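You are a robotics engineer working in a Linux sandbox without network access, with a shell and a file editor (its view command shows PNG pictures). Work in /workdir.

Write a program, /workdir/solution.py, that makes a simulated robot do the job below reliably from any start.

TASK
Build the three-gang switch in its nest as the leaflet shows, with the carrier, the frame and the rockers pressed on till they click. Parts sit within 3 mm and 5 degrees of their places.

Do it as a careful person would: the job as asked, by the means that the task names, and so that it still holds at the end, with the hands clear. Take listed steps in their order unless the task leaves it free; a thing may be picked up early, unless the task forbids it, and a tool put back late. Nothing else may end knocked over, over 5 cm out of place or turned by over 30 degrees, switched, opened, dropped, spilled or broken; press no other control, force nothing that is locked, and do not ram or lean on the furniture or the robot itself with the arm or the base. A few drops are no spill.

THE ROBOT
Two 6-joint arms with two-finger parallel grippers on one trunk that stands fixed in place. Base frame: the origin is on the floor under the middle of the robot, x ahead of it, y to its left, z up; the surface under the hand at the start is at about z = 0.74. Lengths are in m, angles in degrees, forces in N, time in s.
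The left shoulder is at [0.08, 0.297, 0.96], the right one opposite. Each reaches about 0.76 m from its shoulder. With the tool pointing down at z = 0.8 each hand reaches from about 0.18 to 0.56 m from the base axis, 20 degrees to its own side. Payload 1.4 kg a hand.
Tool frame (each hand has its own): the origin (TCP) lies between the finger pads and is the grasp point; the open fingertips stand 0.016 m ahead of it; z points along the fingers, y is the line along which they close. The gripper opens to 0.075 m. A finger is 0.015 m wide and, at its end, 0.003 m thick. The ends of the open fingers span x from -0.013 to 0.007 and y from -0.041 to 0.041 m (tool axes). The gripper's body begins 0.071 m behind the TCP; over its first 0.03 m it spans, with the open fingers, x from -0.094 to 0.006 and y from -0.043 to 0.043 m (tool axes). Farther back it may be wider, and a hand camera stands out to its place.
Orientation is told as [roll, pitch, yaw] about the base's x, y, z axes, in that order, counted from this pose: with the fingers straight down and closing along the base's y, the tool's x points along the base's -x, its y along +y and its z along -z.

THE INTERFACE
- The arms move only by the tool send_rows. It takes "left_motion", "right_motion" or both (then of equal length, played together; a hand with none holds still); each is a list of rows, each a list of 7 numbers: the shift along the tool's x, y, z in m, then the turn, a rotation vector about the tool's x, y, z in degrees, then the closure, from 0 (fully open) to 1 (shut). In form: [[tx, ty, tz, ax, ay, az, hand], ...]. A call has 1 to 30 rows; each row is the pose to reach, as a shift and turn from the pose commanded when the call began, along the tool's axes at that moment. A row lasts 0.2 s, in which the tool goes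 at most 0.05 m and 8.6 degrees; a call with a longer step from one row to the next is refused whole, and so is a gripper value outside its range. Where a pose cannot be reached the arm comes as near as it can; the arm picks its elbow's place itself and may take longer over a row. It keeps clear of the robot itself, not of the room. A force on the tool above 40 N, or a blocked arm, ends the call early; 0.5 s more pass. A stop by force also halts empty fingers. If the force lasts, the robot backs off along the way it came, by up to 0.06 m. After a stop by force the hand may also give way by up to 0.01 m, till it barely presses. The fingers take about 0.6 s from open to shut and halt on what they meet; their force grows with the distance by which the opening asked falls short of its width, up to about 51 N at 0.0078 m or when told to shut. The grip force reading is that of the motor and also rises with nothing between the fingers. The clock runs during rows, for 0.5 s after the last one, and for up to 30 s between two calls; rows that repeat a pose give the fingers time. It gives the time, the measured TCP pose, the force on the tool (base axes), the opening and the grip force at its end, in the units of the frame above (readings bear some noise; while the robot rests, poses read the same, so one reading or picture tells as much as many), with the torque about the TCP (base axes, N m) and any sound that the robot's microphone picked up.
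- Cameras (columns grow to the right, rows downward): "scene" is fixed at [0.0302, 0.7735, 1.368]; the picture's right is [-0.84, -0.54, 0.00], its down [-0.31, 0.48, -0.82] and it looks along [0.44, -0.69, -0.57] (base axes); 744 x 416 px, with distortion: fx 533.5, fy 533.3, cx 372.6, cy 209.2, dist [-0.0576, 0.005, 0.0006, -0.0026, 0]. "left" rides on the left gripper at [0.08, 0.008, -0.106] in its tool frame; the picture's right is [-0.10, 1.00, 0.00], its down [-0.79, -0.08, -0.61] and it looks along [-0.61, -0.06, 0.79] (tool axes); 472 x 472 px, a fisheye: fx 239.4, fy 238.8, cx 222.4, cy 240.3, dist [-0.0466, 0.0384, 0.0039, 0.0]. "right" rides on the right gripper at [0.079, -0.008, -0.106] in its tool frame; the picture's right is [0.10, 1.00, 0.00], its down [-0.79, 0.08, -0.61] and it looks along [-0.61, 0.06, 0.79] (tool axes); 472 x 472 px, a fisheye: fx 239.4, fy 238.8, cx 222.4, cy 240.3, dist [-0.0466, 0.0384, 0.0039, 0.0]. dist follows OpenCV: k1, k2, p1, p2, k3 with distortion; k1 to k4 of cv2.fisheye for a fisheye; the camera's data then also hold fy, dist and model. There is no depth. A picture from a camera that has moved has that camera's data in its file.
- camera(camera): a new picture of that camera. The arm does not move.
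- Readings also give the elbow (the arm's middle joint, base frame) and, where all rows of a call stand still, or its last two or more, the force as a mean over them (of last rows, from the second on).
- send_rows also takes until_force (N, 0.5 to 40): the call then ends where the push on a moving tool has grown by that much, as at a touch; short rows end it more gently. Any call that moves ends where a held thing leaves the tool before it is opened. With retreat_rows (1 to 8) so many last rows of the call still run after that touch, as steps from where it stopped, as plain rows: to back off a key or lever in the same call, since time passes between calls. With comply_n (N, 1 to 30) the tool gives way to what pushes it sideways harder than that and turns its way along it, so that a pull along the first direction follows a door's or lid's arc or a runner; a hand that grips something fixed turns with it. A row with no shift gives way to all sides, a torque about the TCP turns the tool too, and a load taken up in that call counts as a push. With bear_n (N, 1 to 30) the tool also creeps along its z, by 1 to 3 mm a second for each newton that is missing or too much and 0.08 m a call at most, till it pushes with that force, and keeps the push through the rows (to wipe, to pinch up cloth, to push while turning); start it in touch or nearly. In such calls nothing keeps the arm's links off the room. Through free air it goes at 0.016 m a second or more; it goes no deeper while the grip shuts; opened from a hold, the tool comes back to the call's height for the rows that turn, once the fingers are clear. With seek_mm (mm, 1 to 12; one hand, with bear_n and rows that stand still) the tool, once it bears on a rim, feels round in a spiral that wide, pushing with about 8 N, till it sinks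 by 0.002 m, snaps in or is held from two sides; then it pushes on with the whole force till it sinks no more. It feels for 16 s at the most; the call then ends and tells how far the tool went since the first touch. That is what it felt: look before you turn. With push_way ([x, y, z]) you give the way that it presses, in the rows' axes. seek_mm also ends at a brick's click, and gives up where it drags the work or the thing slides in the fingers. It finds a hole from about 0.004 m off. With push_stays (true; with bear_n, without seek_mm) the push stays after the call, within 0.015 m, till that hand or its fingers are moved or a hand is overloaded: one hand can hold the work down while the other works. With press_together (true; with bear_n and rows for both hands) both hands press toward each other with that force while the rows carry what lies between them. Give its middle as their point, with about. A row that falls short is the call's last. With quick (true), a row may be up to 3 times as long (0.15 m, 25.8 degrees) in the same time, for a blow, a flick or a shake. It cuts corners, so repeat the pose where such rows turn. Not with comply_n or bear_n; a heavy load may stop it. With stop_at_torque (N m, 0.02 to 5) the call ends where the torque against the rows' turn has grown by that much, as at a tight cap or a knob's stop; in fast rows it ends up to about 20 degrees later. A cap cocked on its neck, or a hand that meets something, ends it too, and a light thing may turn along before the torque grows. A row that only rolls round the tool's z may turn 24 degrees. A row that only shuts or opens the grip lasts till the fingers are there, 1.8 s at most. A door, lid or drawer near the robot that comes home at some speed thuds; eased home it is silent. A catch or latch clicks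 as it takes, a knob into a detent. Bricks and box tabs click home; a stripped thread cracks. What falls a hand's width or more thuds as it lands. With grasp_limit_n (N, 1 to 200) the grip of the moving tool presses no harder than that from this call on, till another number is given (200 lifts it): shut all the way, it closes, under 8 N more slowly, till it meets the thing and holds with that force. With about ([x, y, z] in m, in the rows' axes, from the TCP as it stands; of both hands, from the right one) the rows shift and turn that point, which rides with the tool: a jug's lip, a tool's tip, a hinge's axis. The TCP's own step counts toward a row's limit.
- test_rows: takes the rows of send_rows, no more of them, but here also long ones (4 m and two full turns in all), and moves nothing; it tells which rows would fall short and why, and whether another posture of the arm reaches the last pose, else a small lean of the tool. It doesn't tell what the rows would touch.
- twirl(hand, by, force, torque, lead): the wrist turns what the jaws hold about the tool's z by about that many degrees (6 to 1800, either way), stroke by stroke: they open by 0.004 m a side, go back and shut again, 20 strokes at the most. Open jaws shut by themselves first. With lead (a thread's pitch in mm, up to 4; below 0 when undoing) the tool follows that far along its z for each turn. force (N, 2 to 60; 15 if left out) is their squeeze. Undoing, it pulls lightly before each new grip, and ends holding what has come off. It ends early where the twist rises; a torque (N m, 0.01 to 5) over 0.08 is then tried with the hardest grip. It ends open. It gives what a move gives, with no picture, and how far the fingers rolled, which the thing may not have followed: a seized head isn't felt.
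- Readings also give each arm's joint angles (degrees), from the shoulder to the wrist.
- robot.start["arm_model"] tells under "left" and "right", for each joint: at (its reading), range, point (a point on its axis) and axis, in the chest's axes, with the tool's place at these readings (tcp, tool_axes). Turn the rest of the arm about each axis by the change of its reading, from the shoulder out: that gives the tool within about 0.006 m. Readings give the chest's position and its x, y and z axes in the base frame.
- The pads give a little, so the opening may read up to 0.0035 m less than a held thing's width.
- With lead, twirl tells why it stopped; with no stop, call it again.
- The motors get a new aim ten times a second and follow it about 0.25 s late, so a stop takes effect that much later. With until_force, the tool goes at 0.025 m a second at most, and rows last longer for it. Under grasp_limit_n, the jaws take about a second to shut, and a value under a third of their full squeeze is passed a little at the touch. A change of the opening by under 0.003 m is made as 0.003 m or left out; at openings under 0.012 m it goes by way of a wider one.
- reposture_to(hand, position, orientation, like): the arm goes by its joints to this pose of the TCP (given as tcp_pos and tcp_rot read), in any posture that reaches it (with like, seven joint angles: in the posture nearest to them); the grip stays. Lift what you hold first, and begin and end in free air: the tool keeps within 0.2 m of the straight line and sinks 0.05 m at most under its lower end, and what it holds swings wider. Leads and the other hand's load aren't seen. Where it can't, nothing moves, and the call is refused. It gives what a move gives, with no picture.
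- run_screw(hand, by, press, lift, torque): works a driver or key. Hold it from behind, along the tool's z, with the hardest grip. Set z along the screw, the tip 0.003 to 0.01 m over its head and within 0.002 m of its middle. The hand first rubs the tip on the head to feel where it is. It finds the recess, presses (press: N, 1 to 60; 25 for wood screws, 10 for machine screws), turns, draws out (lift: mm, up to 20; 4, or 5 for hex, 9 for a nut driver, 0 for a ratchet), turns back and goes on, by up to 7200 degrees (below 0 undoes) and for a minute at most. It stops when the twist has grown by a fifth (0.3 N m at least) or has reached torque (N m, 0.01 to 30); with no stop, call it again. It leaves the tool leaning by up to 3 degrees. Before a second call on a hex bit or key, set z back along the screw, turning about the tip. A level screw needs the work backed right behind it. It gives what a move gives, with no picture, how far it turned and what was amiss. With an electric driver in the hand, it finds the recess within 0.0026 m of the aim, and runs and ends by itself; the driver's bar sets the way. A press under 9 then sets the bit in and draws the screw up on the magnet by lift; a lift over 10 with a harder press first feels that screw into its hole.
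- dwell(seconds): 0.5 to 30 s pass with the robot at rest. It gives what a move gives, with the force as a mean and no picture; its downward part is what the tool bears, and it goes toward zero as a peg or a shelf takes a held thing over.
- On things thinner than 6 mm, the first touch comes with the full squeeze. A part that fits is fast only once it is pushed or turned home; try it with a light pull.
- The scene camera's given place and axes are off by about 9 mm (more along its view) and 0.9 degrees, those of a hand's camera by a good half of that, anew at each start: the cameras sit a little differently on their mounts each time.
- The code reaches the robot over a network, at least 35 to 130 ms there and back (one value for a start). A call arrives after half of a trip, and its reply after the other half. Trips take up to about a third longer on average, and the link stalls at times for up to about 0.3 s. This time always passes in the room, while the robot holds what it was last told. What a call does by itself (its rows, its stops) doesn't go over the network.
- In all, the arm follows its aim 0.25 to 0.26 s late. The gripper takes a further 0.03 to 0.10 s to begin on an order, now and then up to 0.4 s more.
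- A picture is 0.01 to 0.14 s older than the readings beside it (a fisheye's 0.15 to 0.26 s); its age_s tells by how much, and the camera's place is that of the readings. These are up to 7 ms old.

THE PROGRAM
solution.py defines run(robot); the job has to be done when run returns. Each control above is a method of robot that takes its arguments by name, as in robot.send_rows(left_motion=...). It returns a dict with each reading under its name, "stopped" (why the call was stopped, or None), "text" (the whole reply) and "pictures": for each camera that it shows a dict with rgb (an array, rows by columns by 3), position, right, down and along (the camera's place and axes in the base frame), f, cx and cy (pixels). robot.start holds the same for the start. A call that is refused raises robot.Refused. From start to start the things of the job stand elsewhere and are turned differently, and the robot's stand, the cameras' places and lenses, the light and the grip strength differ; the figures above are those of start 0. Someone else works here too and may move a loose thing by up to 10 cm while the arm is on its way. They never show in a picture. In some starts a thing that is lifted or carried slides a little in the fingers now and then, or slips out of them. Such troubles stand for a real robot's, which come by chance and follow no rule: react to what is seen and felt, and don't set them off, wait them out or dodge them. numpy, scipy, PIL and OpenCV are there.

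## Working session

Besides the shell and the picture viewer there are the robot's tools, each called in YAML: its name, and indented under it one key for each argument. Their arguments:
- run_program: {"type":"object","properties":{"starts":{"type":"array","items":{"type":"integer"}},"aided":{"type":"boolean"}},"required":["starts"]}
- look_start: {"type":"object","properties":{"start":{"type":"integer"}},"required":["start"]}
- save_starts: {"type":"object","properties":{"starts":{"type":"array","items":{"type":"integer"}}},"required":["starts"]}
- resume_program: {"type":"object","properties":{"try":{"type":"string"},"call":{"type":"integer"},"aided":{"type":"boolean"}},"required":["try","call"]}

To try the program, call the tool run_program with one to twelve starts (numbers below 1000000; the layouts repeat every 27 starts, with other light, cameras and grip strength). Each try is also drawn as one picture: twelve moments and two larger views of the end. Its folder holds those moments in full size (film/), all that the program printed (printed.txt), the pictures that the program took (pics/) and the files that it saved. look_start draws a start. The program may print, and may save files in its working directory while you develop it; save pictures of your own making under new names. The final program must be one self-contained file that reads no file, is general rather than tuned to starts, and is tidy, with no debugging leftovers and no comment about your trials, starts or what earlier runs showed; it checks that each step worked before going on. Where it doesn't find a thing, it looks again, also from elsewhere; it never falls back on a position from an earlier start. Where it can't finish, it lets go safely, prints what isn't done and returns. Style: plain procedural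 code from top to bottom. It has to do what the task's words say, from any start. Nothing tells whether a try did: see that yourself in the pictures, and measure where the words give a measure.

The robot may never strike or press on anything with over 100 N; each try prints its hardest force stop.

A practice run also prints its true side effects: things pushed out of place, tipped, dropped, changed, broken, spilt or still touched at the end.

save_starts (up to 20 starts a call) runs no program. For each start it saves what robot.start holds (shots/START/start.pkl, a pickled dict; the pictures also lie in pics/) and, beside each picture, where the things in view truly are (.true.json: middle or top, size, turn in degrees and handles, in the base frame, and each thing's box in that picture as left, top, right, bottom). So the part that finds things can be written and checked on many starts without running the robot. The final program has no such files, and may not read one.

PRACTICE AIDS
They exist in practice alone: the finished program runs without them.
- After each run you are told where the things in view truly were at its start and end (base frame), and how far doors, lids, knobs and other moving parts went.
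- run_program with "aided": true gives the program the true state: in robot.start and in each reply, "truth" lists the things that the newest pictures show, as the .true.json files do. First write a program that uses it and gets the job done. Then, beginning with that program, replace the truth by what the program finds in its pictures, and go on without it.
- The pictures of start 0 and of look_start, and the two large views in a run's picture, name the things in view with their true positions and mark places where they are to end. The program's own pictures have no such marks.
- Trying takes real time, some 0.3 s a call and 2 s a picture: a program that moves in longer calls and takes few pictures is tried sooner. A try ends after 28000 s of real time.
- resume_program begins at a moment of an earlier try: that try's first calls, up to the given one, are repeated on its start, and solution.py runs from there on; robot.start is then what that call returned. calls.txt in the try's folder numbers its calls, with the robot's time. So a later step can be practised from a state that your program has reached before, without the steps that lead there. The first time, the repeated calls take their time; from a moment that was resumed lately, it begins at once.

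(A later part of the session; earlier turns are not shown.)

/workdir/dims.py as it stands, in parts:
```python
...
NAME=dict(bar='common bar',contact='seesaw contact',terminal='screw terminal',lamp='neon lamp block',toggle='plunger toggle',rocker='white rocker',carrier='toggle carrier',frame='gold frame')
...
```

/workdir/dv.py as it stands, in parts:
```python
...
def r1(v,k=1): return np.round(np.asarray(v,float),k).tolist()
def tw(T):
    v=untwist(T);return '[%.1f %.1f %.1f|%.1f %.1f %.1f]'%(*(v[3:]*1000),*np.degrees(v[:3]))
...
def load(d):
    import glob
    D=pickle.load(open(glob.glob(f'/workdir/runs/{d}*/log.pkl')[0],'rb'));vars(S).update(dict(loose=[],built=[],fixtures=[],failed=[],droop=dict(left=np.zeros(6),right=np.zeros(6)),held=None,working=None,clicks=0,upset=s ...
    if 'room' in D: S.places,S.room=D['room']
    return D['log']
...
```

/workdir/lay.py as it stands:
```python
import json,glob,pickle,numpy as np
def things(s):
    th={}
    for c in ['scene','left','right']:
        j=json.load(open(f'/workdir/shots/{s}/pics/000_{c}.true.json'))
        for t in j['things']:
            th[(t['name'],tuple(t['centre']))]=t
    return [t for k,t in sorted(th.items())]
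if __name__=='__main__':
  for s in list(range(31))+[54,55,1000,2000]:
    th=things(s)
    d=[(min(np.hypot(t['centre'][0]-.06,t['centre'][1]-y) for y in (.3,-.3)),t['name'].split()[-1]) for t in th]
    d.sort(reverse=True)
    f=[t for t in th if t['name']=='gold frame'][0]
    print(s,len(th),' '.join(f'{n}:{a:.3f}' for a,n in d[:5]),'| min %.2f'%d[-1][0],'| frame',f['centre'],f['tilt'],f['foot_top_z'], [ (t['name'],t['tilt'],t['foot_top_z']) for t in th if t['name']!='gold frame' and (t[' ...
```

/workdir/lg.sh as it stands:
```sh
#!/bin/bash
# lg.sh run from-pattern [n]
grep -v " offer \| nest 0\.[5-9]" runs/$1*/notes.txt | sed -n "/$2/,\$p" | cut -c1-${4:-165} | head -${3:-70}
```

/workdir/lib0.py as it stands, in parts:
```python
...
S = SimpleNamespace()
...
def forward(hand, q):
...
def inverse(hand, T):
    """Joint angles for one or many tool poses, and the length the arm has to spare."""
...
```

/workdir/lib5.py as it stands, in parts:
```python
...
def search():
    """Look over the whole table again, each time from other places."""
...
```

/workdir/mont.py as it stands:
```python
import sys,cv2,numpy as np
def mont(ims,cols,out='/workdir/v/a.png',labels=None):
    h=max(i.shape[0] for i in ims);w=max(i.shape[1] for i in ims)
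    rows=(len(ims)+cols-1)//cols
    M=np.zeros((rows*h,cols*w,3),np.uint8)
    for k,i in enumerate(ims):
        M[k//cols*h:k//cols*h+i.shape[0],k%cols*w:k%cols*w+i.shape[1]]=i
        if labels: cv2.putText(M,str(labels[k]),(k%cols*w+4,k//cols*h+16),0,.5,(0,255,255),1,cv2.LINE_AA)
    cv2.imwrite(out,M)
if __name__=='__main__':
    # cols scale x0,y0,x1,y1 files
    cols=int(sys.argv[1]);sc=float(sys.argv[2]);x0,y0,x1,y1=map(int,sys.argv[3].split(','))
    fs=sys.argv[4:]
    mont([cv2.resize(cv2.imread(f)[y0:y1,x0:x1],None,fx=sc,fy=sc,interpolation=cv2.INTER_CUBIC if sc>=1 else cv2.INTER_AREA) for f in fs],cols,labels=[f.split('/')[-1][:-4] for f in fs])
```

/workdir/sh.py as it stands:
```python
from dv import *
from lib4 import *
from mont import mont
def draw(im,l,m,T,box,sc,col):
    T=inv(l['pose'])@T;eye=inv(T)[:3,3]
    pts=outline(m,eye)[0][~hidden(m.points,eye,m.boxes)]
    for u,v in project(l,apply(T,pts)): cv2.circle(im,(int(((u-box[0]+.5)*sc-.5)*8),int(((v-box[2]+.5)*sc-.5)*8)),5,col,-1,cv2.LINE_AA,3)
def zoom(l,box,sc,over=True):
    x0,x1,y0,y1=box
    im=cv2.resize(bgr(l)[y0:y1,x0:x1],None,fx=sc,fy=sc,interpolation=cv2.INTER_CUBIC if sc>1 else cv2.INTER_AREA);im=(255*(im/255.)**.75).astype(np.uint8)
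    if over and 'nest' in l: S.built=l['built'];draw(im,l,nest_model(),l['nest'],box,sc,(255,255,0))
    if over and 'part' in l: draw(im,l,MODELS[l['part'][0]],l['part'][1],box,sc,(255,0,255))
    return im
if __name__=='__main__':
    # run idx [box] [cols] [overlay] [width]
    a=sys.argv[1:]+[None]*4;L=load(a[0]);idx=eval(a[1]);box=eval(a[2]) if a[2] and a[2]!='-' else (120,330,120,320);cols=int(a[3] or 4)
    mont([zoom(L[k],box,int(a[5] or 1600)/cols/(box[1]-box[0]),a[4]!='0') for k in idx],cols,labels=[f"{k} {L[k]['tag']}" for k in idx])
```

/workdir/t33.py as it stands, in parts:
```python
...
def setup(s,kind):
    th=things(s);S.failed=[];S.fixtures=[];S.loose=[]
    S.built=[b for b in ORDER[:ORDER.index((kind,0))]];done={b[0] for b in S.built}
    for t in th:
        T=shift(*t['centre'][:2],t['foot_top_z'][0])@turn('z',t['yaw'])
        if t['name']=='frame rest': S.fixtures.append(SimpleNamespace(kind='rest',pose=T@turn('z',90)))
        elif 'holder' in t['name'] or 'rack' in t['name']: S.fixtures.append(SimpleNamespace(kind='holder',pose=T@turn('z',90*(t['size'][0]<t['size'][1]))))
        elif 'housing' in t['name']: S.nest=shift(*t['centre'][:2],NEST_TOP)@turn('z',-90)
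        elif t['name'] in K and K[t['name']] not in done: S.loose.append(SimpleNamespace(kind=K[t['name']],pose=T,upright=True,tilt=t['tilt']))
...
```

View /workdir/v/b.png

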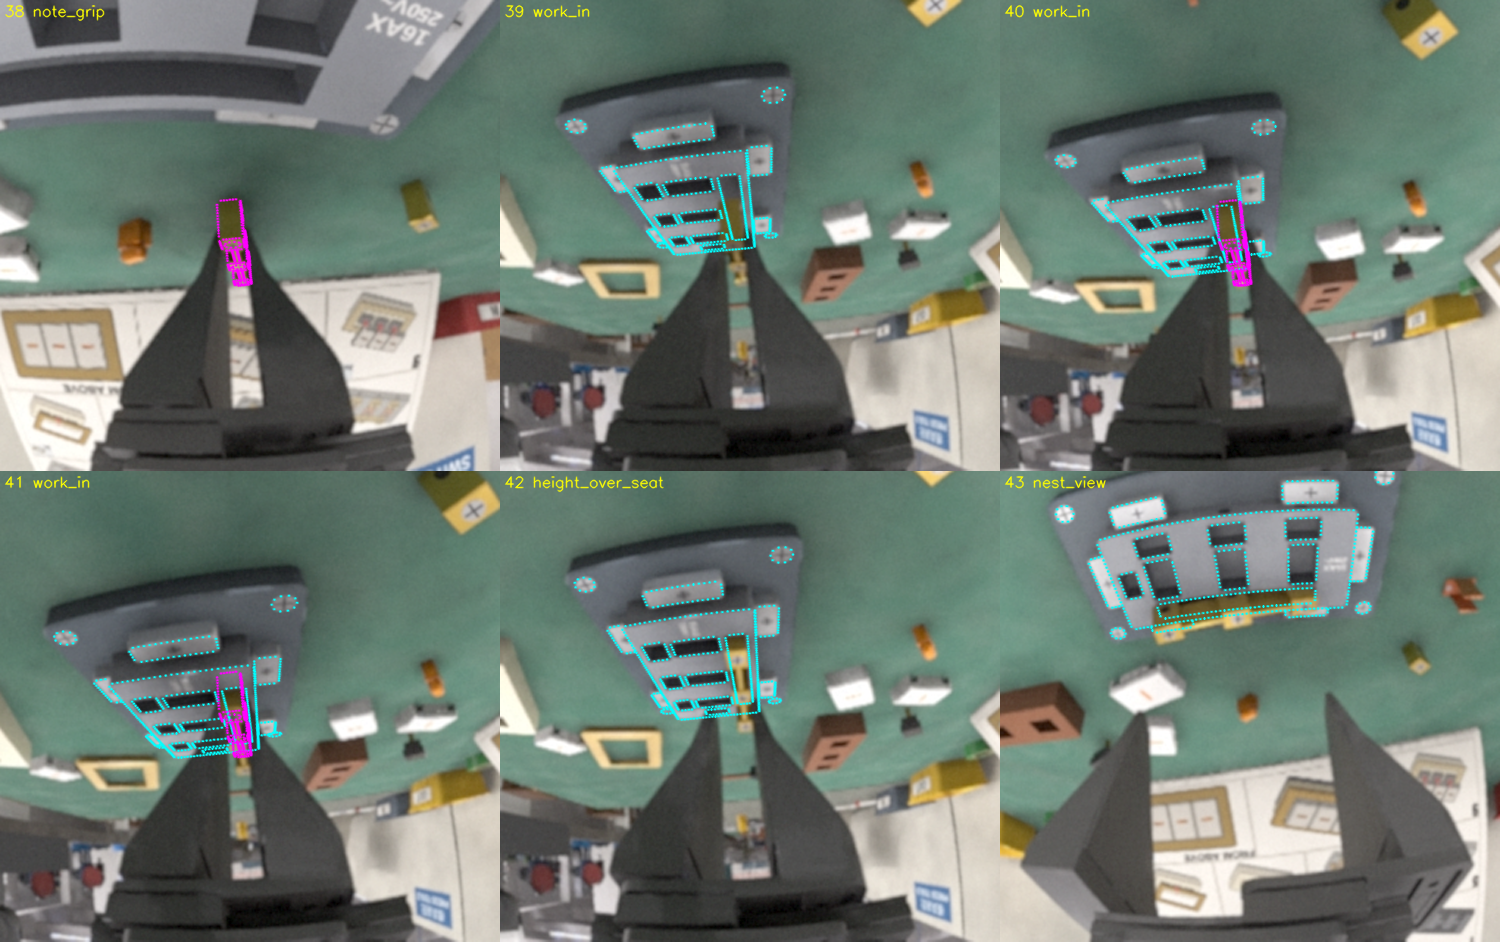

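View /workdir/v/a.png

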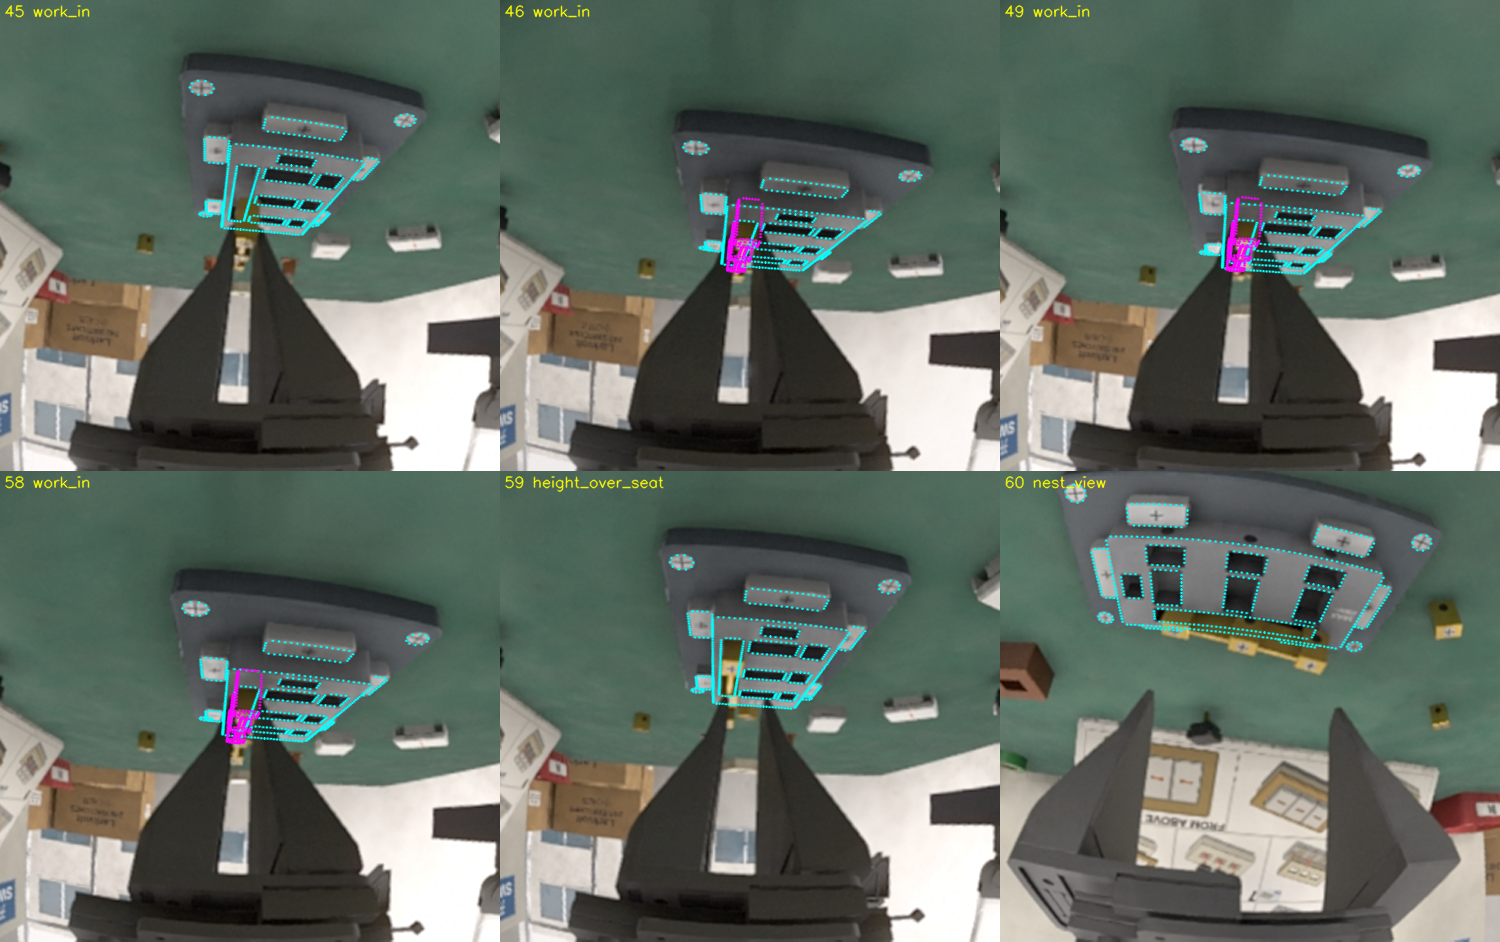

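```bash
cd /workdir && ./lg.sh 040_start109 "== done rocker2" 30; ./lg.sh 040_start114 "== done rocker2" 30 | grep -v "press \(8\|12\|16\)"; sed -n 540,546p runs/040_start109/calls.txt | cut -c1-200
```

```text
== done rocker2 call 519 t 1280
521/159 close rocker 0.86 [0.279, 0.009] up 1.0 [0.004, -0.002, 0.0]
521/159 PLAN rocker 1 3.2 l sk0 way 180 tilt 18 tip [0.0, 0.0, 6.0] 
523/160 pre 0.87 [0.1 -0.3 0.4|0.0 0.1 0.8]
527/160 off [0.6, -0.5, 0.4] jump [0.3, 0.2, 0.0] w -0.7
528/161 shut 0.77 [-0.9 -0.1 -0.0|0.0 -0.1 -0.1]
== held rocker1 call 529 t 1304
532/162 held 0.78 0.62 0.79 [0.1 0.1 -0.8|0.0 -2.8 -0.0] 
535/163 miss [-0.3 1.1 1.7|0.0 0.2 -0.1]
536/163 press 8 [4.0, -3.0, 7.0] [0.3 -1.1 -0.0|0.1 0.1 0.1] 
537/163 press 12 [-2.0, 1.0, 12.0] [1.7 -0.9 0.6|0.4 0.2 -0.0] 
538/163 press 16 [2.0, -1.0, 16.0] [2.1 -1.4 1.4|0.2 0.2 -0.0] 
539/163 press 20 [-2.0, -0.0, 18.0] [3.1 -2.0 1.9|0.5 0.5 -0.1] 
540/163 press 24 [-1.0, 1.0, 22.0] [3.9 -2.2 2.8|0.6 0.4 -0.0] 
541/163 REPLY heard: snap
541/163 press 28 [0.0, -1.0, 26.0] [5.0 -3.9 5.1|1.1 0.7 -0.2] heard: snap
542/163 REPLY heard: pop
548/165 after [0.73, 0.73, 0.58, 0.41, 0.27, 0.27, 0.25] warm 0.02 [-0.4 0.0 1.3|0.6 -0.1 1.1]
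548/165 RESULT rocker 1 1.3 1
== done rocker1 call 548 t 1344
== done rocker2 call 541 t 1300
543/174 close rocker 0.93 [0.349, -0.096] up 1.0 [0.001, 0.003, -0.0]
546/175 close rocker 0.87 [0.35, -0.093] up 1.0 [-0.001, 0.0, 0.0]
546/175 PLAN rocker 1 2.4 l sk0 way 180 tilt 12 tip [0.0, 0.0, 6.0] 
548/176 pre 0.85 [1.0 -0.1 -0.1|0.0 0.1 -0.3]
554/176 off [-0.5, 0.4, -0.2] jump [0.5, -0.7, 0.1] w -0.8
555/177 shut 0.76 [-0.4 0.0 -0.2|0.1 -0.1 -0.1]
== held rocker1 call 556 t 1343
559/178 held 0.80 0.81 0.83 [0.2 0.0 -0.1|0.0 0.6 0.0] 
562/179 miss [0.5 0.2 2.3|0.5 -0.4 0.2]
566/179 press 20 [-2.0, 2.0, 16.0] [0.7 -2.0 4.2|0.7 -0.5 -0.2] 
567/179 press 24 [-2.0, 1.0, 20.0] [0.7 -2.2 5.6|0.8 -0.5 -0.3] 
568/179 REPLY heard: snap
568/179 press 28 [-1.0, 1.0, 24.0] [1.2 -3.5 7.8|1.0 -0.5 -0.3] heard: snap
569/179 REPLY heard: pop
575/181 after [0.88, 0.87, 0.64, 0.58, 0.56, 0.32, 0.35] warm 0.02 [-0.3 0.0 1.3|0.0 -0.5 0.6]
575/181 RESULT rocker 1 1.3 1
== done rocker1 call 575 t 1383
540 1331.5 s send_rows
541 1332.9 s send_rows
542 1334.7 s send_rows
543 1335.6 s send_rows
544 1337.0 s send_rows
545 1338.8 s send_rows
546 1338.9 s camera
```

```bash
cd /workdir && cat > t39.py <<'E'
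from dv import *
from lib4 import *
L=load(sys.argv[1]);a,b=int(sys.argv[2]),int(sys.argv[3])
for h,qc,qr,dr,rs,n,tag in load.D['rests']:
    if a<=n<=b:
        T=forward(h,qr);print(n,h[0],tag,'read',r1(T[:3,3]*1000),'read-(cmd+droop)',r1((T-forward(h,qc+dr))[:3,3]*1000),'dq',r1(np.degrees(qr-qc-dr),2),'spare %.0f'%(inverse(h,T)[1]*1000))
E
python t39.py 040_start115 85 116; python t39.py 040_start114 222 240
```

```text
86 r travel read [544.1, -173.3, 798.8] read-(cmd+droop) [0.4, 0.5, 2.3] dq [0.03, -0.29, 0.04, 0.04, -0.03, -0.03] spare 45
88 r move read [543.6, -173.7, 786.5] read-(cmd+droop) [-1.3, 0.4, -0.7] dq [0.09, -0.05, 0.25, -0.03, 0.06, 0.06] spare 46
89 r move read [545.4, -173.9, 785.8] read-(cmd+droop) [-0.0, 0.3, -1.7] dq [0.04, 0.11, 0.19, -0.33, 0.02, -0.05] spare 46
90 r move read [547.7, -172.6, 778.3] read-(cmd+droop) [2.2, 1.6, 8.7] dq [0.02, -0.93, -0.15, 0.29, -0.37, 0.16] spare 47
91 r move read [547.9, -173.1, 778.2] read-(cmd+droop) [3.6, 1.7, 12.1] dq [-0.1, -0.97, -0.84, 0.95, -0.68, 0.22] spare 47
92 r move read [547.3, -172.5, 778.1] read-(cmd+droop) [3.9, 2.6, 14.5] dq [-0.08, -1.2, -0.91, 1.15, -0.91, 0.14] spare 48
93 r move read [547.2, -172.4, 778.1] read-(cmd+droop) [4.3, 3.1, 16.4] dq [-0.07, -1.76, -0.22, 0.44, -1.04, 0.63] spare 51
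94 r move read [547.2, -172.9, 777.9] read-(cmd+droop) [4.8, 2.9, 17.7] dq [-0.13, -1.65, -0.76, 1.03, -1.14, 0.5] spare 50
95 r move read [546.7, -172.3, 777.8] read-(cmd+droop) [4.6, 3.7, 18.8] dq [-0.07, -1.8, -0.72, 1.06, -1.23, 0.7] spare 51
102 r travel read [534.8, -165.7, 790.7] read-(cmd+droop) [-2.9, 0.6, -4.9] dq [0.15, 0.37, 0.4, -0.11, -0.09, 0.05] spare 36
104 r move read [538.1, -167.8, 785.3] read-(cmd+droop) [-0.7, -0.8, -1.4] dq [-0.08, -0.05, 0.42, -0.32, -0.05, -0.22] spare 36
105 r move read [538.3, -166.9, 785.3] read-(cmd+droop) [-0.8, -0.2, -2.0] dq [-0.01, 0.18, 0.12, -0.03, -0.07, 0.2] spare 35
106 r move read [542.3, -166.6, 778.2] read-(cmd+droop) [3.1, 0.1, 8.8] dq [0.01, -0.87, -0.29, 0.35, 0.4, 0.03] spare 36
107 r move read [543.3, -168.2, 778.2] read-(cmd+droop) [5.6, -1.4, 12.5] dq [-0.06, -1.12, -0.57, 0.41, 0.96, -0.38] spare 37
108 r move read [542.6, -168.1, 777.9] read-(cmd+droop) [6.2, -1.6, 14.8] dq [-0.06, -1.46, -0.42, 0.4, 1.11, -0.32] spare 39
109 r move read [541.7, -167.7, 777.9] read-(cmd+droop) [6.2, -1.5, 16.7] dq [-0.04, -1.81, -0.21, 0.37, 1.13, -0.47] spare 40
110 r move read [541.6, -167.5, 777.8] read-(cmd+droop) [6.6, -1.4, 18.2] dq [0.02, -1.8, -0.54, 0.71, 1.33, -0.52] spare 40
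111 r move read [541.5, -167.3, 777.8] read-(cmd+droop) [7.0, -1.3, 19.6] dq [0.05, -1.87, -0.71, 0.92, 1.44, -0.42] spare 40
223 l travel read [606.2, 167.5, 800.2] read-(cmd+droop) [2.1, -0.4, 5.9] dq [-0.0, -0.42, -0.4, 0.22, 0.03, 0.03] spare 12
225 l move read [605.0, 166.8, 786.7] read-(cmd+droop) [0.2, 0.4, 0.1] dq [-0.12, -0.07, 0.12, -0.1, -0.23, 0.05] spare 12
226 l move read [605.9, 166.9, 767.4] read-(cmd+droop) [1.2, 0.5, -1.2] dq [-0.11, 0.15, 0.02, -0.39, -0.15, -0.08] spare 14
227 l move read [603.1, 168.5, 765.8] read-(cmd+droop) [-1.2, 2.2, -3.3] dq [-0.21, 0.11, 0.5, -0.26, -0.06, 0.03] spare 15
228 l move read [603.8, 165.4, 766.3] read-(cmd+droop) [-0.9, -0.3, -3.6] dq [0.01, 0.39, -0.01, -0.09, -0.1, 0.14] spare 14
229 l move read [602.3, 165.8, 764.0] read-(cmd+droop) [-2.7, -0.1, -6.4] dq [0.09, 0.28, 0.82, -0.54, 0.07, 0.17] spare 15
230 l move read [603.5, 167.1, 763.5] read-(cmd+droop) [-1.9, 1.1, -7.7] dq [-0.07, 0.71, 0.25, -0.34, -0.04, 0.03] spare 14
231 l move read [607.8, 165.8, 776.6] read-(cmd+droop) [2.2, -0.1, 4.6] dq [-0.08, -0.19, -0.59, 0.31, -0.11, 0.08] spare 13
238 l travel read [602.4, 167.3, 795.4] read-(cmd+droop) [-0.7, 0.1, -2.3] dq [0.01, 0.13, 0.28, -0.31, 0.03, 0.13] spare 77
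240 l move read [600.3, 167.7, 788.4] read-(cmd+droop) [-0.6, 0.2, -1.1] dq [0.03, 0.13, -0.04, 0.12, 0.12, -0.06] spare 76
```

```bash
cd /workdir && ./lg.sh 040_start112 "== done carrier0" 24; ./lg.sh 040_start112 "== done toggle2" 26
```

```text
== done carrier0 call 412 t 985
415/139 close toggle 0.74 [0.699, -0.249] up 1.0 [0.005, 0.002, -0.0]
415/139 PLAN toggle 0 6.4 r sk0 way 0 tilt 42 tip [4.7, 0.0, 23.0] 
417/140 pre 0.80 [0.2 -1.3 0.7|-0.0 -0.0 -1.2]
428/140 off [-0.7, 0.2, -0.3] jump [1.1, 0.4, 2.3] w -1.4
429/141 shut 0.67 [1.6 -0.0 -0.9|-0.0 0.1 0.0]
== held toggle0 call 430 t 1045
433/142 held 0.52 0.48 0.67 [-0.8 -0.0 2.1|0.0 2.4 0.0] 
436/143 miss [3.2 -5.5 6.9|-1.3 -1.3 0.2]
438/144 miss [3.2 1.5 7.2|-1.1 -1.1 -0.1]
440/145 miss [2.9 2.5 6.9|-0.8 -1.2 0.5]
442/146 miss [3.0 1.3 6.8|-1.0 -1.9 0.9]
445/147 held 0.52 0.43 0.65 [-0.9 -0.0 2.1|0.0 2.6 -0.0] 
448/148 miss [1.0 -6.1 12.4|-1.9 -1.3 -0.1]
451/149 held 0.52 0.45 0.59 [-0.8 0.0 2.0|0.0 1.5 -0.0] 
454/150 miss [3.4 -5.1 12.5|-0.9 -1.1 -0.4]
458/151 held 0.52 0.52 0.67 [-1.0 0.0 2.0|-0.0 1.8 0.0] 
459/151 laid [1.4 0.2 2.4|0.0 -0.3 0.1]
467/153 rests [0.8, 0.43, 0.55, 0.38, 0.4, 0.51]
467/153 close toggle 0.76 [0.421, 0.141] up 1.0 [0.0, 0.001, 0.0]
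467/153 PLAN toggle 0 2.5 l sk0 way -90 tilt 15 tip [0.0, 0.0, 20.0] 
469/154 pre 0.73 [-0.3 0.1 -0.4|-0.0 -0.1 0.3]
475/154 off [-0.5, -0.5, -1.1] jump [-0.0, -0.1, -0.0] w -0.6
476/155 shut 0.66 [-0.2 0.5 0.7|-0.1 0.1 0.0]
== done toggle2 call 517 t 1285
519/167 close toggle 0.78 [0.45, -0.134] up 1.0 [0.0, -0.0, -0.0]
522/168 close toggle 0.75 [0.45, -0.134] up 1.0 [0.002, -0.003, 0.0]
522/168 PLAN toggle 1 4.0 l sk0 way 180 tilt 27 tip [0.0, 0.0, 21.5] 
524/169 pre 0.78 [-2.7 -2.3 0.9|0.1 -0.0 -2.1]
535/169 off [-0.2, 1.5, -2.9] jump [-0.1, 0.4, 0.1] w -0.6
536/170 shut 0.60 [-0.2 -0.8 -0.5|0.1 -0.1 -0.0]
== held toggle1 call 537 t 1348
540/171 held 0.53 0.32 0.58 [1.1 0.2 -2.8|-0.0 -6.3 0.0] 
543/172 miss [-3.3 -4.6 4.6|-1.5 0.0 -0.0]
545/173 miss [-0.8 -3.4 4.9|-1.9 0.3 -0.2]
547/174 miss [-0.9 -3.6 4.7|-2.2 1.1 -0.2]
549/175 miss [-0.5 -4.0 4.7|-3.1 0.9 -0.3]
552/176 held 0.53 0.47 0.55 [-0.2 -0.2 2.6|0.0 -17.3 -0.0] 
555/177 miss [-2.6 -3.3 5.1|-1.5 0.4 0.2]
557/178 miss [-0.5 -3.2 4.8|-1.7 0.7 -0.1]
559/179 miss [-0.4 -3.4 4.7|-2.3 0.5 -0.1]
561/180 miss [-0.8 -3.6 4.5|-3.4 0.7 -0.1]
564/181 held 0.53 0.53 0.59 [1.1 0.6 -1.7|0.0 -0.0 0.0] 
567/182 miss [-2.0 -3.3 5.2|-2.2 0.2 -0.2]
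569/183 miss [-0.7 -3.7 4.6|-1.2 0.2 -0.3]
571/184 miss [-0.7 -3.7 4.4|-2.2 0.5 -0.2]
573/185 miss [-1.0 -3.5 4.6|-2.6 0.8 -0.4]
577/186 held 0.53 0.48 0.54 [1.4 0.3 -2.1|0.0 0.7 0.0] 
578/186 laid [0.9 -2.3 -1.1|-0.1 0.2 0.0]
585/188 rests [0.81, 0.61, 0.43, 0.46, 0.37, 0.5]
```

```bash
cd /workdir && python sh.py 040_start112 "[141,142,143,145,146,147,170,171,172,174,176,180]" "(130,330,130,310)" 4 1 1600; cat t35.py
```

```text
from dv import *
from lib4 import *
from dims import NAME
import glob
NEST={}
out={}
for d in sorted(glob.glob('runs/'+sys.argv[1]+'*')):
    L=load(d[5:]);car=[t for l in L for t in (l['truth'] or []) if t['name']=='toggle carrier' and abs(t['centre'][2]-.769)<.001]
    if not car: continue
    nt=shift(*car[-1]['centre'][:2],NEST_TOP)@turn('z',-90)
    print(d[5:],'nest err',r1((S.nest-nt)[:2,3]/MM),'%.1f'%(yaw_of(S.nest)+90),end=' ');row=[]
    for i,l in enumerate(L):
        if l['tag'] in('put_on','work_in') and L[i-1]['tag']=='note_grip' and 'nest' in l and l['truth']:
            kind,T=L[i-1]['part'];held=inv(L[i-1]['pose'])@T
            c=centre_of(kind,inv(l['nest'])@l['pose']@held)
            tr=min((apply(inv(nt),t['centre']) for t in l['truth'] if t['name']==NAME[kind]),key=lambda p:norm(p-c),default=None)
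            if tr is not None:
                e=(c-tr)/MM;row.append('%s%s'%(kind[:3],r1(e)));out.setdefault(kind,[]).append(e)
    print(' '.join(row).replace(', ',' '))
for k,v in out.items(): print(k,len(v),'mean',r1(np.mean(v,0)),'sd',r1(np.std(v,0)),'max',r1(np.abs(v).max(0)))
```

View /workdir/v/a.png

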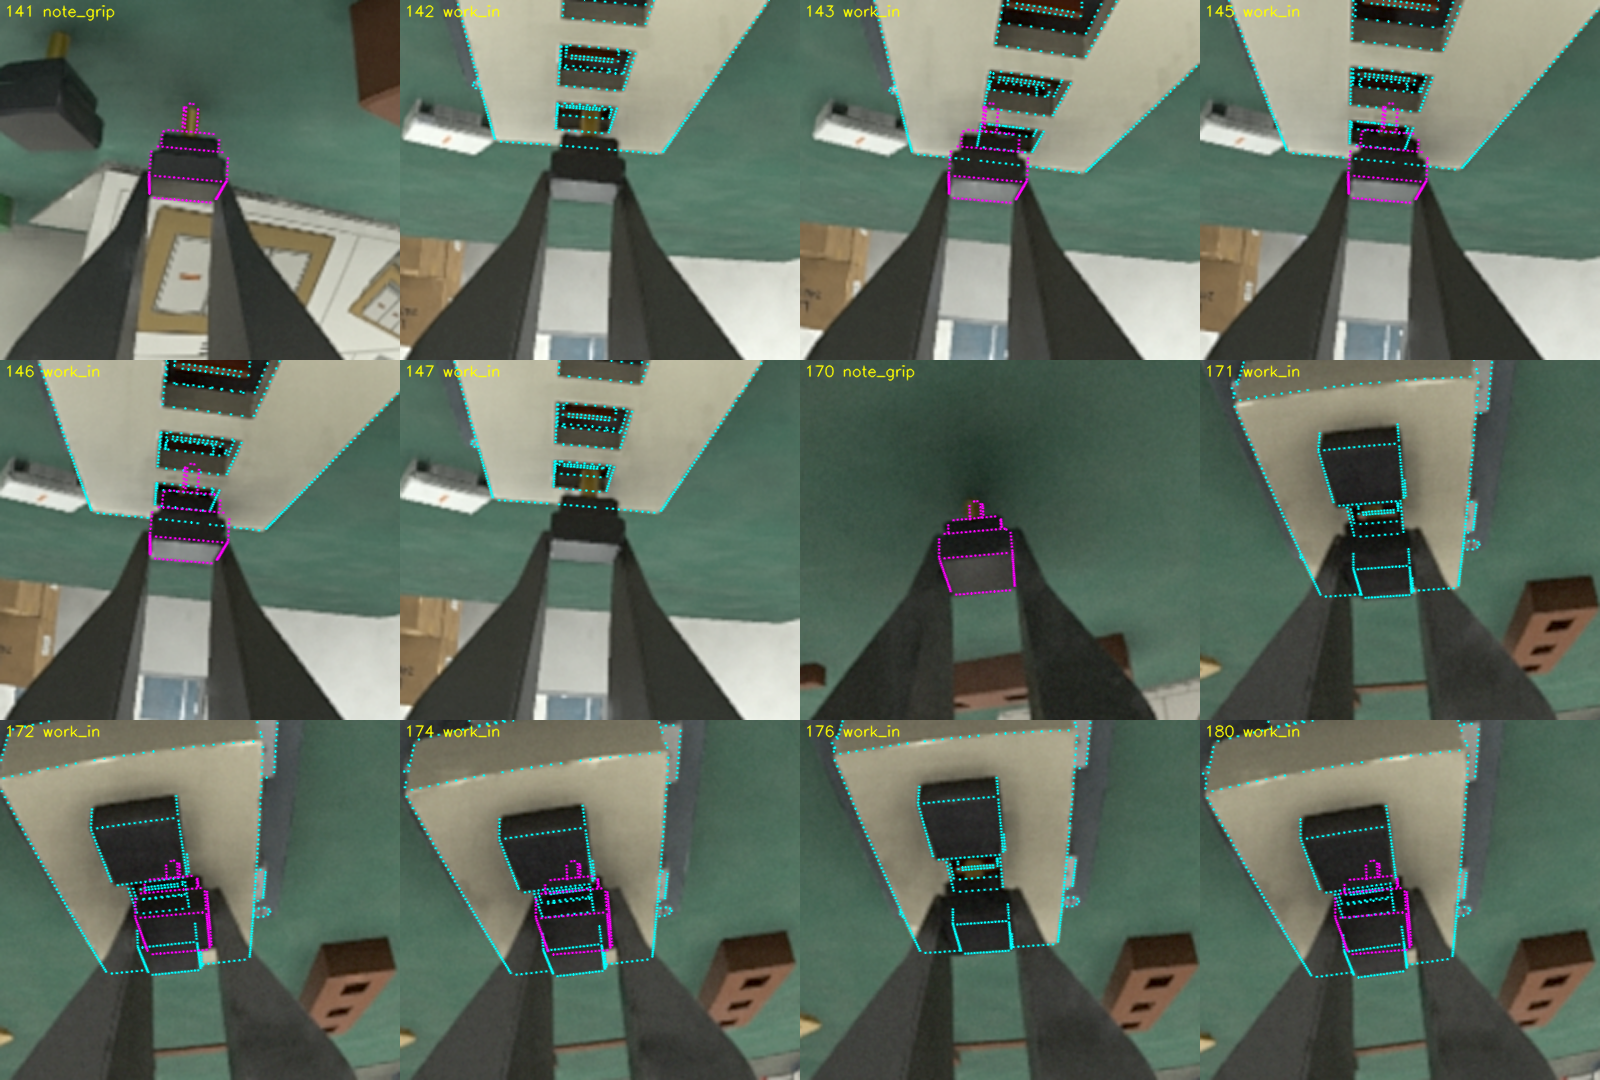

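```bash
cd /workdir && python t35.py 040 | cut -c1-420
```

```text
040_start109 nest err [-1.4, -4.5] -0.8 bar[-0.6 -1.4 0.4] con[-0.3 1.5 0.4] con[0.6 0.5 0.1] con[1.2 -1.4 1.1] ter[1.1 1.0 0.2] ter[0.8 0.5 0.8] ter[1.2 -2.8 1.8] lam[0.1 2.2 0.1] car[1.6 0.5 -1.5] tog[0.8 -1.1 0.1] tog[1.0 3.5 -0.7] tog[4.6 -0.1 -1.8] fra[0.9 0.0 -1.1] roc[-0.7 -1.8 2.4] roc[0.3 -1.2 0.9] roc[1.2 -0.3 -0.2]
040_start110 nest err [-6.8, -1.2] -0.5 bar[-0.6 -1.4 -1.1] con[-0.7 0.6 0.8] con[-0.2 -1.0 0.5] con[-0.6 0.1 0.6] ter[-0.4 0.5 0.6] ter[-0.0 -2.2 1.1] ter[-1.1 -3.1 2.3] lam[-0.2 -0.1 -3.4] car[0.4 0.4 0.4] tog[2.5 0.5 -0.7] tog[1.2 0.2 -0.1] tog[2.4 0.1 -1.3] fra[0.3 1.1 -0.9] roc[0.4 1.2 -2.0] roc[-0.1 -1.3 0.8] roc[-0.8 0.7 -0.1]
040_start111 nest err [2.7, -10.7] -2.3 bar[0.5 0.9 0.3] con[0.5 -0.2 0.4] con[0.2 -0.4 0.1] con[-0.8 -1.7 1.1] ter[-0.6 -0.9 0.1] ter[0.2 -0.1 -0.1] ter[-0.0 -0.2 -0.5] lam[0.1 1.1 1.1] car[2.9 -1.1 -2.4] tog[2.0 0.7 -0.3] tog[0.2 2.3 -2.1] tog[-0.9 1.0 1.6] fra[-0.0 1.1 -0.3] roc[0.4 0.8 0.1] roc[0.6 -1.7 1.4] roc[-0.1 1.2 -0.9]
040_start112 nest err [6.1, -3.9] -0.3 bar[-1.8 -0.1 0.9] con[-0.2 -1.4 1.5] con[0.2 0.2 0.6] con[0.0 -1.0 1.1] ter[0.3 -0.9 2.2] ter[0.9 -2.9 1.3] ter[-0.3 -2.4 1.9] lam[2.1 0.8 -1.2] car[0.4 0.7 1.5] tog[4.6 -0.4 1.1] tog[-1.2 0.3 -0.2] tog[-0.1 -0.8 -0.7] tog[3.8 0.5 -2.4] tog[-0.4 0.6 0.8] fra[-0.1 -0.4 0.8] roc[-0.5 -1.6 1.2] roc[0.1 -0.8 0.2] roc[0.6 0.4 -0.9]
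040_start113 nest err [2.7, 6.6] 0.5 bar[-1.0 0.8 0.4] con[-0.2 -1.2 1.0] con[-0.7 -1.1 1.3] con[-0.7 -1.2 2.2] ter[-0.5 1.5 -0.1] ter[-0.4 -3.3 1.7] ter[0.1 -0.2 0.9] lam[-0.4 1.1 0.6] car[0.5 0.3 -1.4] tog[1.1 2.3 0.9] tog[0.0 -5.9 1.4] tog[1.2 0.5 0.7] fra[-0.2 1.4 0.0] roc[3.2 0.2 -0.8] roc[0.1 1.9 1.4] roc[-0.7 1.2 0.3]
040_start114 nest err [-7.0, 14.0] 1.6 bar[-0.4 0.2 -0.1] con[0.0 0.3 -0.0] con[0.1 -0.1 0.1] con[0.8 -0.4 0.4] ter[-0.2 -0.6 -0.2] ter[0.9 -0.5 0.2] ter[-0.1 -1.1 2.7] lam[1.5 2.0 0.2] car[-0.9 -0.3 1.2] tog[0.5 -0.8 0.4] tog[-0.0 2.2 -0.6] tog[-0.6 1.5 0.0] fra[0.5 -0.8 -0.5] roc[-0.2 -0.0 0.4] roc[0.2 -1.8 0.7] roc[-1.3 -0.1 0.7]
040_start116 nest err [-5.3, -2.3] -0.6 bar[-1.3 1.1 1.4] con[0.8 0.4 1.0] con[1.5 2.3 -1.4] con[-0.2 0.0 -0.6] ter[1.3 -1.2 2.1] ter[-0.4 -0.4 0.5] ter[0.5 0.8 0.7] lam[-1.0 0.2 1.6] car[0.4 -0.1 0.1] tog[1.0 -0.2 -0.3] tog[-0.3 0.1 0.9] tog[2.5 0.3 -1.1] fra[0.6 1.0 -1.0] roc[-0.1 0.1 0.5] roc[-0.5 0.5 -0.3] roc[0.1 -0.7 0.3]
bar 7 mean [-0.7, 0.0, 0.3] sd [0.7, 1.0, 0.7] max [1.8, 1.4, 1.4]
contact 21 mean [0.1, -0.3, 0.6] sd [0.6, 1.0, 0.8] max [1.5, 2.3, 2.2]
terminal 21 mean [0.1, -0.9, 1.0] sd [0.7, 1.4, 0.9] max [1.3, 3.3, 2.7]
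lamp 7 mean [0.3, 1.0, -0.1] sd [1.0, 0.8, 1.6] max [2.1, 2.2, 3.4]
carrier 7 mean [0.7, 0.1, -0.3] sd [1.1, 0.6, 1.4] max [2.9, 1.1, 2.4]
toggle 23 mean [1.1, 0.3, -0.2] sd [1.6, 1.7, 1.1] max [4.6, 5.9, 2.4]
frame 7 mean [0.3, 0.5, -0.4] sd [0.4, 0.8, 0.6] max [0.9, 1.4, 1.1]
rocker 21 mean [0.1, -0.1, 0.3] sd [0.9, 1.1, 1.0] max [3.2, 1.9, 2.4]
```

```bash
cd /workdir && cat > t40.py <<'E'
import glob,re,sys
for d in sorted(glob.glob('runs/'+sys.argv[1]+'*')):
    L=[l.rstrip() for l in open(d+'/notes.txt')];cur=None;out=[]
    for l in L:
        w=l.split()
        if l.startswith('== held'): cur=[w[2]];out.append(cur)
        elif len(w)>1 and w[1]=='miss' and cur is not None:
            v=re.search(r'\[(.*?)\|',l).group(1)
            if cur[-1].startswith(w[0]): cur.pop()
            cur.append(w[0]+' '+v)
        elif len(w)>1 and w[1]=='anchored': cur.append('x A'+w[2])
        elif len(w)>1 and w[1]=='held' and cur and len(cur)>1 and not cur[0][:3] in('car','fra'): cur.append('x |')
    print(d[9:],'; '.join(c[0]+' '+','.join('(%s)'%x.split(' ',1)[1] for x in c[1:]) for c in out if len(c)>2 and len(c)<9))
E
python t40.py 040
```

```text
start108 bar0 (-6.6 4.1 9.3),(1.0 -1.2 0.1)
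start109 bar0 (1.2 -3.6 10.4),(0.7 1.6 3.9); contact2 (-5.3 -6.2 17.6),(|),(0.2 -0.0 2.0); contact1 (-6.8 -11.5 19.3),(|),(0.2 2.4 2.3); terminal1 (-0.1 -3.7 11.1),(1.0 -0.1 11.6),(A-2.7),(-1.1 0.1 -0.5); lamp0 (1.4 2.9 10.0),(1.6 1.5 10.1),(0.7 -1.1 3.8); carrier0 (1.1 -0.4 0.8),(0.4 -1.5 1.7),(0.7 -0.5 1.3)
start110 terminal2 (-0.1 3.6 1.2),(-0.1 2.4 1.6); terminal1 (0.1 3.6 2.6),(0.0 2.9 2.2); toggle0 (2.6 1.0 3.5),(2.2 0.2 3.9),(2.7 0.0 3.4); frame0 (1.0 -2.6 3.1),(0.3 0.3 1.1)
start111 carrier0 (-0.2 -0.8 -0.6),(-0.0 -0.3 0.5); toggle0 (-1.1 -0.8 3.0),(-1.5 -0.2 3.0); frame0 (-1.4 -0.8 0.4),(-0.5 -0.8 1.1)
start112 bar0 (2.2 -12.4 2.5),(0.8 -11.7 2.0),(1.4 -12.2 2.4),(-2.5 -7.0 9.2),(|),(1.9 1.4 2.2); contact0 (-5.6 -11.3 18.9),(|),(0.5 2.1 3.5); terminal2 (-1.4 -4.5 11.0),(-0.6 3.0 2.9); terminal1 (-1.6 -0.9 12.4),(-3.1 -3.7 12.5),(0.7 3.2 5.5); lamp0 (-0.1 5.0 9.6),(0.9 -0.3 3.2)
start113 contact2 (-3.3 -0.1 11.8),(-3.9 -0.9 11.6),(1.0 2.3 2.0); terminal2 (-3.5 -0.5 11.6),(-0.2 -1.1 11.1),(A-2.2),(0.5 -0.4 -0.6); lamp0 (10.7 0.0 3.8),(11.4 -0.1 3.5),(-5.9 4.2 10.9),(-5.7 0.4 10.6),(|),(-0.4 1.1 2.3); toggle2 (-1.3 0.6 8.3),(1.3 0.2 8.1),(A-2.9),(-2.5 -1.0 6.9),(0.0 1.9 5.0),(|),(-0.5 1.4 0.6)
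start114 terminal1 (-2.3 -4.0 12.0),(0.1 2.6 2.9); toggle2 (-0.4 -1.4 3.1),(-0.2 -1.5 3.0)
start115 
start116 terminal0 (-0.7 -4.7 10.1),(0.0 2.3 3.1); lamp0 (1.3 4.6 11.0),(0.1 -1.1 2.8); frame0 (0.3 -1.0 1.1),(-0.0 -0.8 1.4)
```

```bash
cd /workdir && cat > t41.py <<'E'
from dv import *
from lib4 import *
import glob
for d in sorted(glob.glob('runs/'+sys.argv[1]+'*')):
    L=load(d[5:])
    for i,l in enumerate(L[:-1]):
        m=L[i+1]
        if l['tag']=='work_in' and 'part' not in l and m['tag']=='work_in' and 'part' in m:
            kind,T=m['part'];ms=[x for x in m['notes'] if x.startswith('miss')][-1];v=np.array([float(x) for x in ms[6:].split('|')[0].split()])
            if norm(v[:2])>float(sys.argv[2]):
                # nest as seen relative to the calibrated one, and hand travel in nest frame
                print(d[9:],i,kind,l['hand'][0],ms.split('|')[0],'nest hover',tw(inv(S.nest)@l['nest']),[x for x in l['notes'] if x.startswith('nest')][-1][5:],'landed',tw(inv(S.nest)@m['nest']),[x for x in m['notes'] if x.startswith('nest')][-1][5:])
E
python t41.py 040 6
```

```text
start108 39 bar l miss [-6.6 4.1 9.3 nest hover [0.1 -0.6 0.0|0.1 -0.2 -0.1] 0.69 landed [1.6 -1.8 -2.0|-0.3 -0.2 -0.1] 0.71
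start109 54 contact l miss [-5.3 -6.2 17.6 nest hover [0.5 0.5 0.4|0.1 0.0 -0.0] 0.76 landed [-0.1 -0.6 -1.4|-0.1 -0.1 -0.1] 0.74
start109 63 contact l miss [-6.8 -11.5 19.3 nest hover [-0.6 0.3 0.0|0.2 -0.1 0.0] 0.72 landed [-0.2 -0.5 -1.8|-0.3 0.4 0.2] 0.71
start112 39 bar l miss [2.2 -12.4 2.5 nest hover [0.4 -0.2 0.3|0.2 -0.2 -0.1] 0.72 landed [1.5 -3.4 -0.8|0.9 -0.4 -0.1] 0.65
start112 75 contact l miss [-5.6 -11.3 18.9 nest hover [-0.3 -0.5 -0.8|-0.0 -0.1 -0.2] 0.79 landed [-0.2 -1.9 -1.7|-0.1 0.4 0.1] 0.78
start112 142 toggle r miss [3.2 -5.5 6.9 nest hover [-1.6 0.2 0.6|0.2 0.5 -0.5] 0.78 landed [-0.5 -0.9 -1.8|-0.0 0.0 -0.6] 0.77
start112 147 toggle r miss [1.0 -6.1 12.4 nest hover [-0.9 0.1 0.5|0.2 0.4 -0.2] 0.76 landed [-2.4 -1.2 -1.6|-0.5 0.1 -0.1] 0.75
start112 149 toggle r miss [3.4 -5.1 12.5 nest hover [-2.0 0.6 0.3|-0.3 0.5 -0.3] 0.76 landed [-2.1 -1.3 -1.4|-0.4 0.1 -0.0] 0.77
start113 97 lamp l miss [10.7 0.0 3.8 nest hover [1.2 0.5 0.4|0.7 -0.7 -0.5] 0.67 landed [-0.1 0.0 -0.7|0.5 -0.4 -0.3] 0.64
start115 55 bar r miss [-6.2 0.8 1.5 nest hover [0.2 0.9 0.7|0.4 0.1 -0.1] 0.69 landed [-1.0 -1.3 -3.0|-0.1 0.1 0.2] 0.71
```

```bash
cd /workdir && cat > t42.py <<'E'
"""truth events: things that moved or tipped while not held; final poses of hidden parts"""
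from dv import *
from lib4 import *
from dims import NAME
import glob
K={v:k for k,v in NAME.items()}
for d in sorted(glob.glob('runs/'+sys.argv[1]+'*')):
    L=load(d[5:]);out=[];known={}
    for i,l in enumerate(L):
        for t in l['truth'] or []:
            key=t.get('id',None) or t['name'];c=np.array(t['centre'])
            known.setdefault(key,[])
            if c[2]<.76 and i>=20 and norm((c-S.nest[:3,3])[:2])>.05 and not any(norm(c-o)<.008 and abs(t['tilt']-ot)<20 for o,ot in known[key]) and i>36 and abs(t['foot_top_z'][0]-.74)<.002:
                out.append('%d:%s%s%s'%(i,t['name'].split()[-1][:5],r1(c[:2],2),'^%d'%t['tilt'] if t['tilt']>5 else ''))
            if c[2]<.76: known[key].append((c,t['tilt']))
    laid=[i for i,l in enumerate(L) if any(n.startswith('laid') or n.startswith('dragged') for n in l.get('notes',[]))]
    out=[o for o in out if '^' in o or not any(-1<=int(o.split(':')[0])-k<=1 for k in laid)]
    print(d[9:],' '.join(out).replace(', ',' '))
E
python t42.py 040; python - <<'E'
import sys;sys.path.insert(0,'/workdir')
from dv import *
L=load('040_start114');print(L[100]['truth'][0])
E
```

```text
start108 
start109 
start110 44:conta[0.67 -0.18]
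start111 63:conta[0.29 0.33]
start112 49:conta[0.65 0.13] 139:holde[0.62 -0.17]
start113 114:holde[0.62 -0.12] 138:rest[0.51 -0.27]
start114 44:conta[0.43 -0.11]
start115 
start116 
{'name': 'common bar', 'centre': [0.535, 0.079, 0.763], 'size': [0.072, 0.009, 0.018], 'yaw': -90.0, 'tilt': 0, 'foot_top_z': [0.754, 0.772]}
```

```bash
cd /workdir && python - <<'E'
from dv import *
L=load('040_start114');last={}
for i,l in enumerate(L):
    for t in l['truth'] or []:
        if t['name']=='plunger toggle':
            k=(tuple(np.round(t['centre'],2)),t['tilt']//10)
            if k not in last: last[k]=1;print(i,l['tag'],l['hand'],t['centre'],t['tilt'],t['foot_top_z'])
E
./lg.sh 040_start114 "== done toggle2" 8
```

```text
0 calibrate_camera left [0.53, -0.05, 0.753] 0 [0.74, 0.766]
0 calibrate_camera left [0.658, -0.251, 0.753] 0 [0.74, 0.766]
0 calibrate_camera left [0.466, -0.118, 0.753] 0 [0.74, 0.766]
73 note_grip left [0.48, -0.115, 0.747] 66 [0.733, 0.762]
127 work_in right [0.516, 0.11, 0.787] 1 [0.774, 0.801]
128 work_in right [0.517, 0.109, 0.773] 0 [0.76, 0.786]
135 work_in left [0.516, 0.05, 0.792] 1 [0.779, 0.805]
136 work_in left [0.517, 0.049, 0.777] 1 [0.763, 0.79]
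138 height_over_seat left [0.517, 0.05, 0.773] 0 [0.76, 0.786]
144 lay_down right [0.387, 0.127, 0.757] 67 [0.742, 0.771]
145 look_at left [0.388, 0.129, 0.747] 66 [0.733, 0.762]
149 work_in left [0.516, 0.079, 0.792] 0 [0.778, 0.805]
150 work_in left [0.517, 0.08, 0.773] 1 [0.76, 0.786]
== done toggle2 call 411 t 972
416/141 rests [0.28, 0.73, 0.78, 0.52, 0.57, 0.36]
416/141 close toggle 0.78 [0.463, -0.109] up 0.4 [0.014, 0.005, -0.006]
416/141 PLAN toggle 1 14.1 r sk0 way -90 tilt 99 tip [-0.0, 0.0, 24.5] -> [0.38, 0.13] -15 up 0.4
419/142 pre 0.71 [-0.3 1.4 -0.5|0.0 -0.3 0.2]
424/142 off [1.1, 0.3, 0.9] jump [0.0, 0.0, 0.0] w -0.6
425/143 shut 0.62 [-0.1 -0.4 1.4|-0.0 -0.1 -0.1]
== held toggle1 call 426 t 1017
```

```bash
cd /workdir && python - <<'E'
from dv import *
L=load('040_start114')
for i,l in enumerate(L[:76]):
    if i>58: print(i,l['tag'],l['hand'][0],[(t['centre'],t['tilt']) for t in l['truth'] or [] if t['name']=='plunger toggle' and abs(t['centre'][1]+.118)<.03],l.get('notes',[''])[-1][:90])
E
python sh.py 040_start114 "[70,71,72,73]" "(0,472,0,400)" 4 1 1600
```

```text
59 overview r [([0.466, -0.118, 0.753], 0)] 
60 overview r [([0.466, -0.118, 0.753], 0)] SURVEY []
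61 look_at l [([0.466, -0.118, 0.753], 0)] PLAN contact 0 3.7 l sk0 way -90 tilt 33 tip [-0.0, -5.7, 13.5] 
62 hover l [([0.466, -0.118, 0.753], 0)] off [-0.1, 0.5, -0.1] jump [0.9, -0.3, 0.1] w -1.1
63 note_grip l [([0.466, -0.118, 0.753], 0)] shut 0.61 [0.0 -0.0 -0.4|-0.0 -0.1 0.0]
64 work_in l [([0.466, -0.118, 0.753], 0)] nest 0.80
65 work_in l [([0.466, -0.118, 0.753], 0)] miss [0.3 1.0 4.2|0.5 0.0 0.3]
66 height_over_seat l [([0.466, -0.118, 0.753], 0)] nest 0.73
67 nest_view l [([0.466, -0.118, 0.753], 0)] RESULT contact 0 0.5 0
68 look_at r [([0.466, -0.118, 0.753], 0)] 
69 look_at r [([0.466, -0.118, 0.753], 0)] close contact 0.82 [0.431, -0.104] up 1.0 [-0.0, 0.001, -0.0]
70 look_at l [([0.466, -0.118, 0.753], 0)] 
71 look_at l [([0.466, -0.118, 0.753], 0)] PLAN contact 2 3.5 l sk0 way -90 tilt 18 tip [0.0, 2.8, 12.0] 
72 hover l [([0.466, -0.118, 0.753], 0)] off [-0.3, 1.0, -1.1] jump [1.1, -0.2, 0.2] w -0.8
73 note_grip l [([0.48, -0.115, 0.747], 66)] shut 0.68 [0.0 0.0 -0.1|-0.0 -0.0 0.0]
74 work_in l [([0.48, -0.115, 0.747], 66)] nest 0.75
75 work_in l [([0.48, -0.115, 0.747], 66)] miss [0.0 1.0 4.3|0.3 -0.2 -0.1]
```

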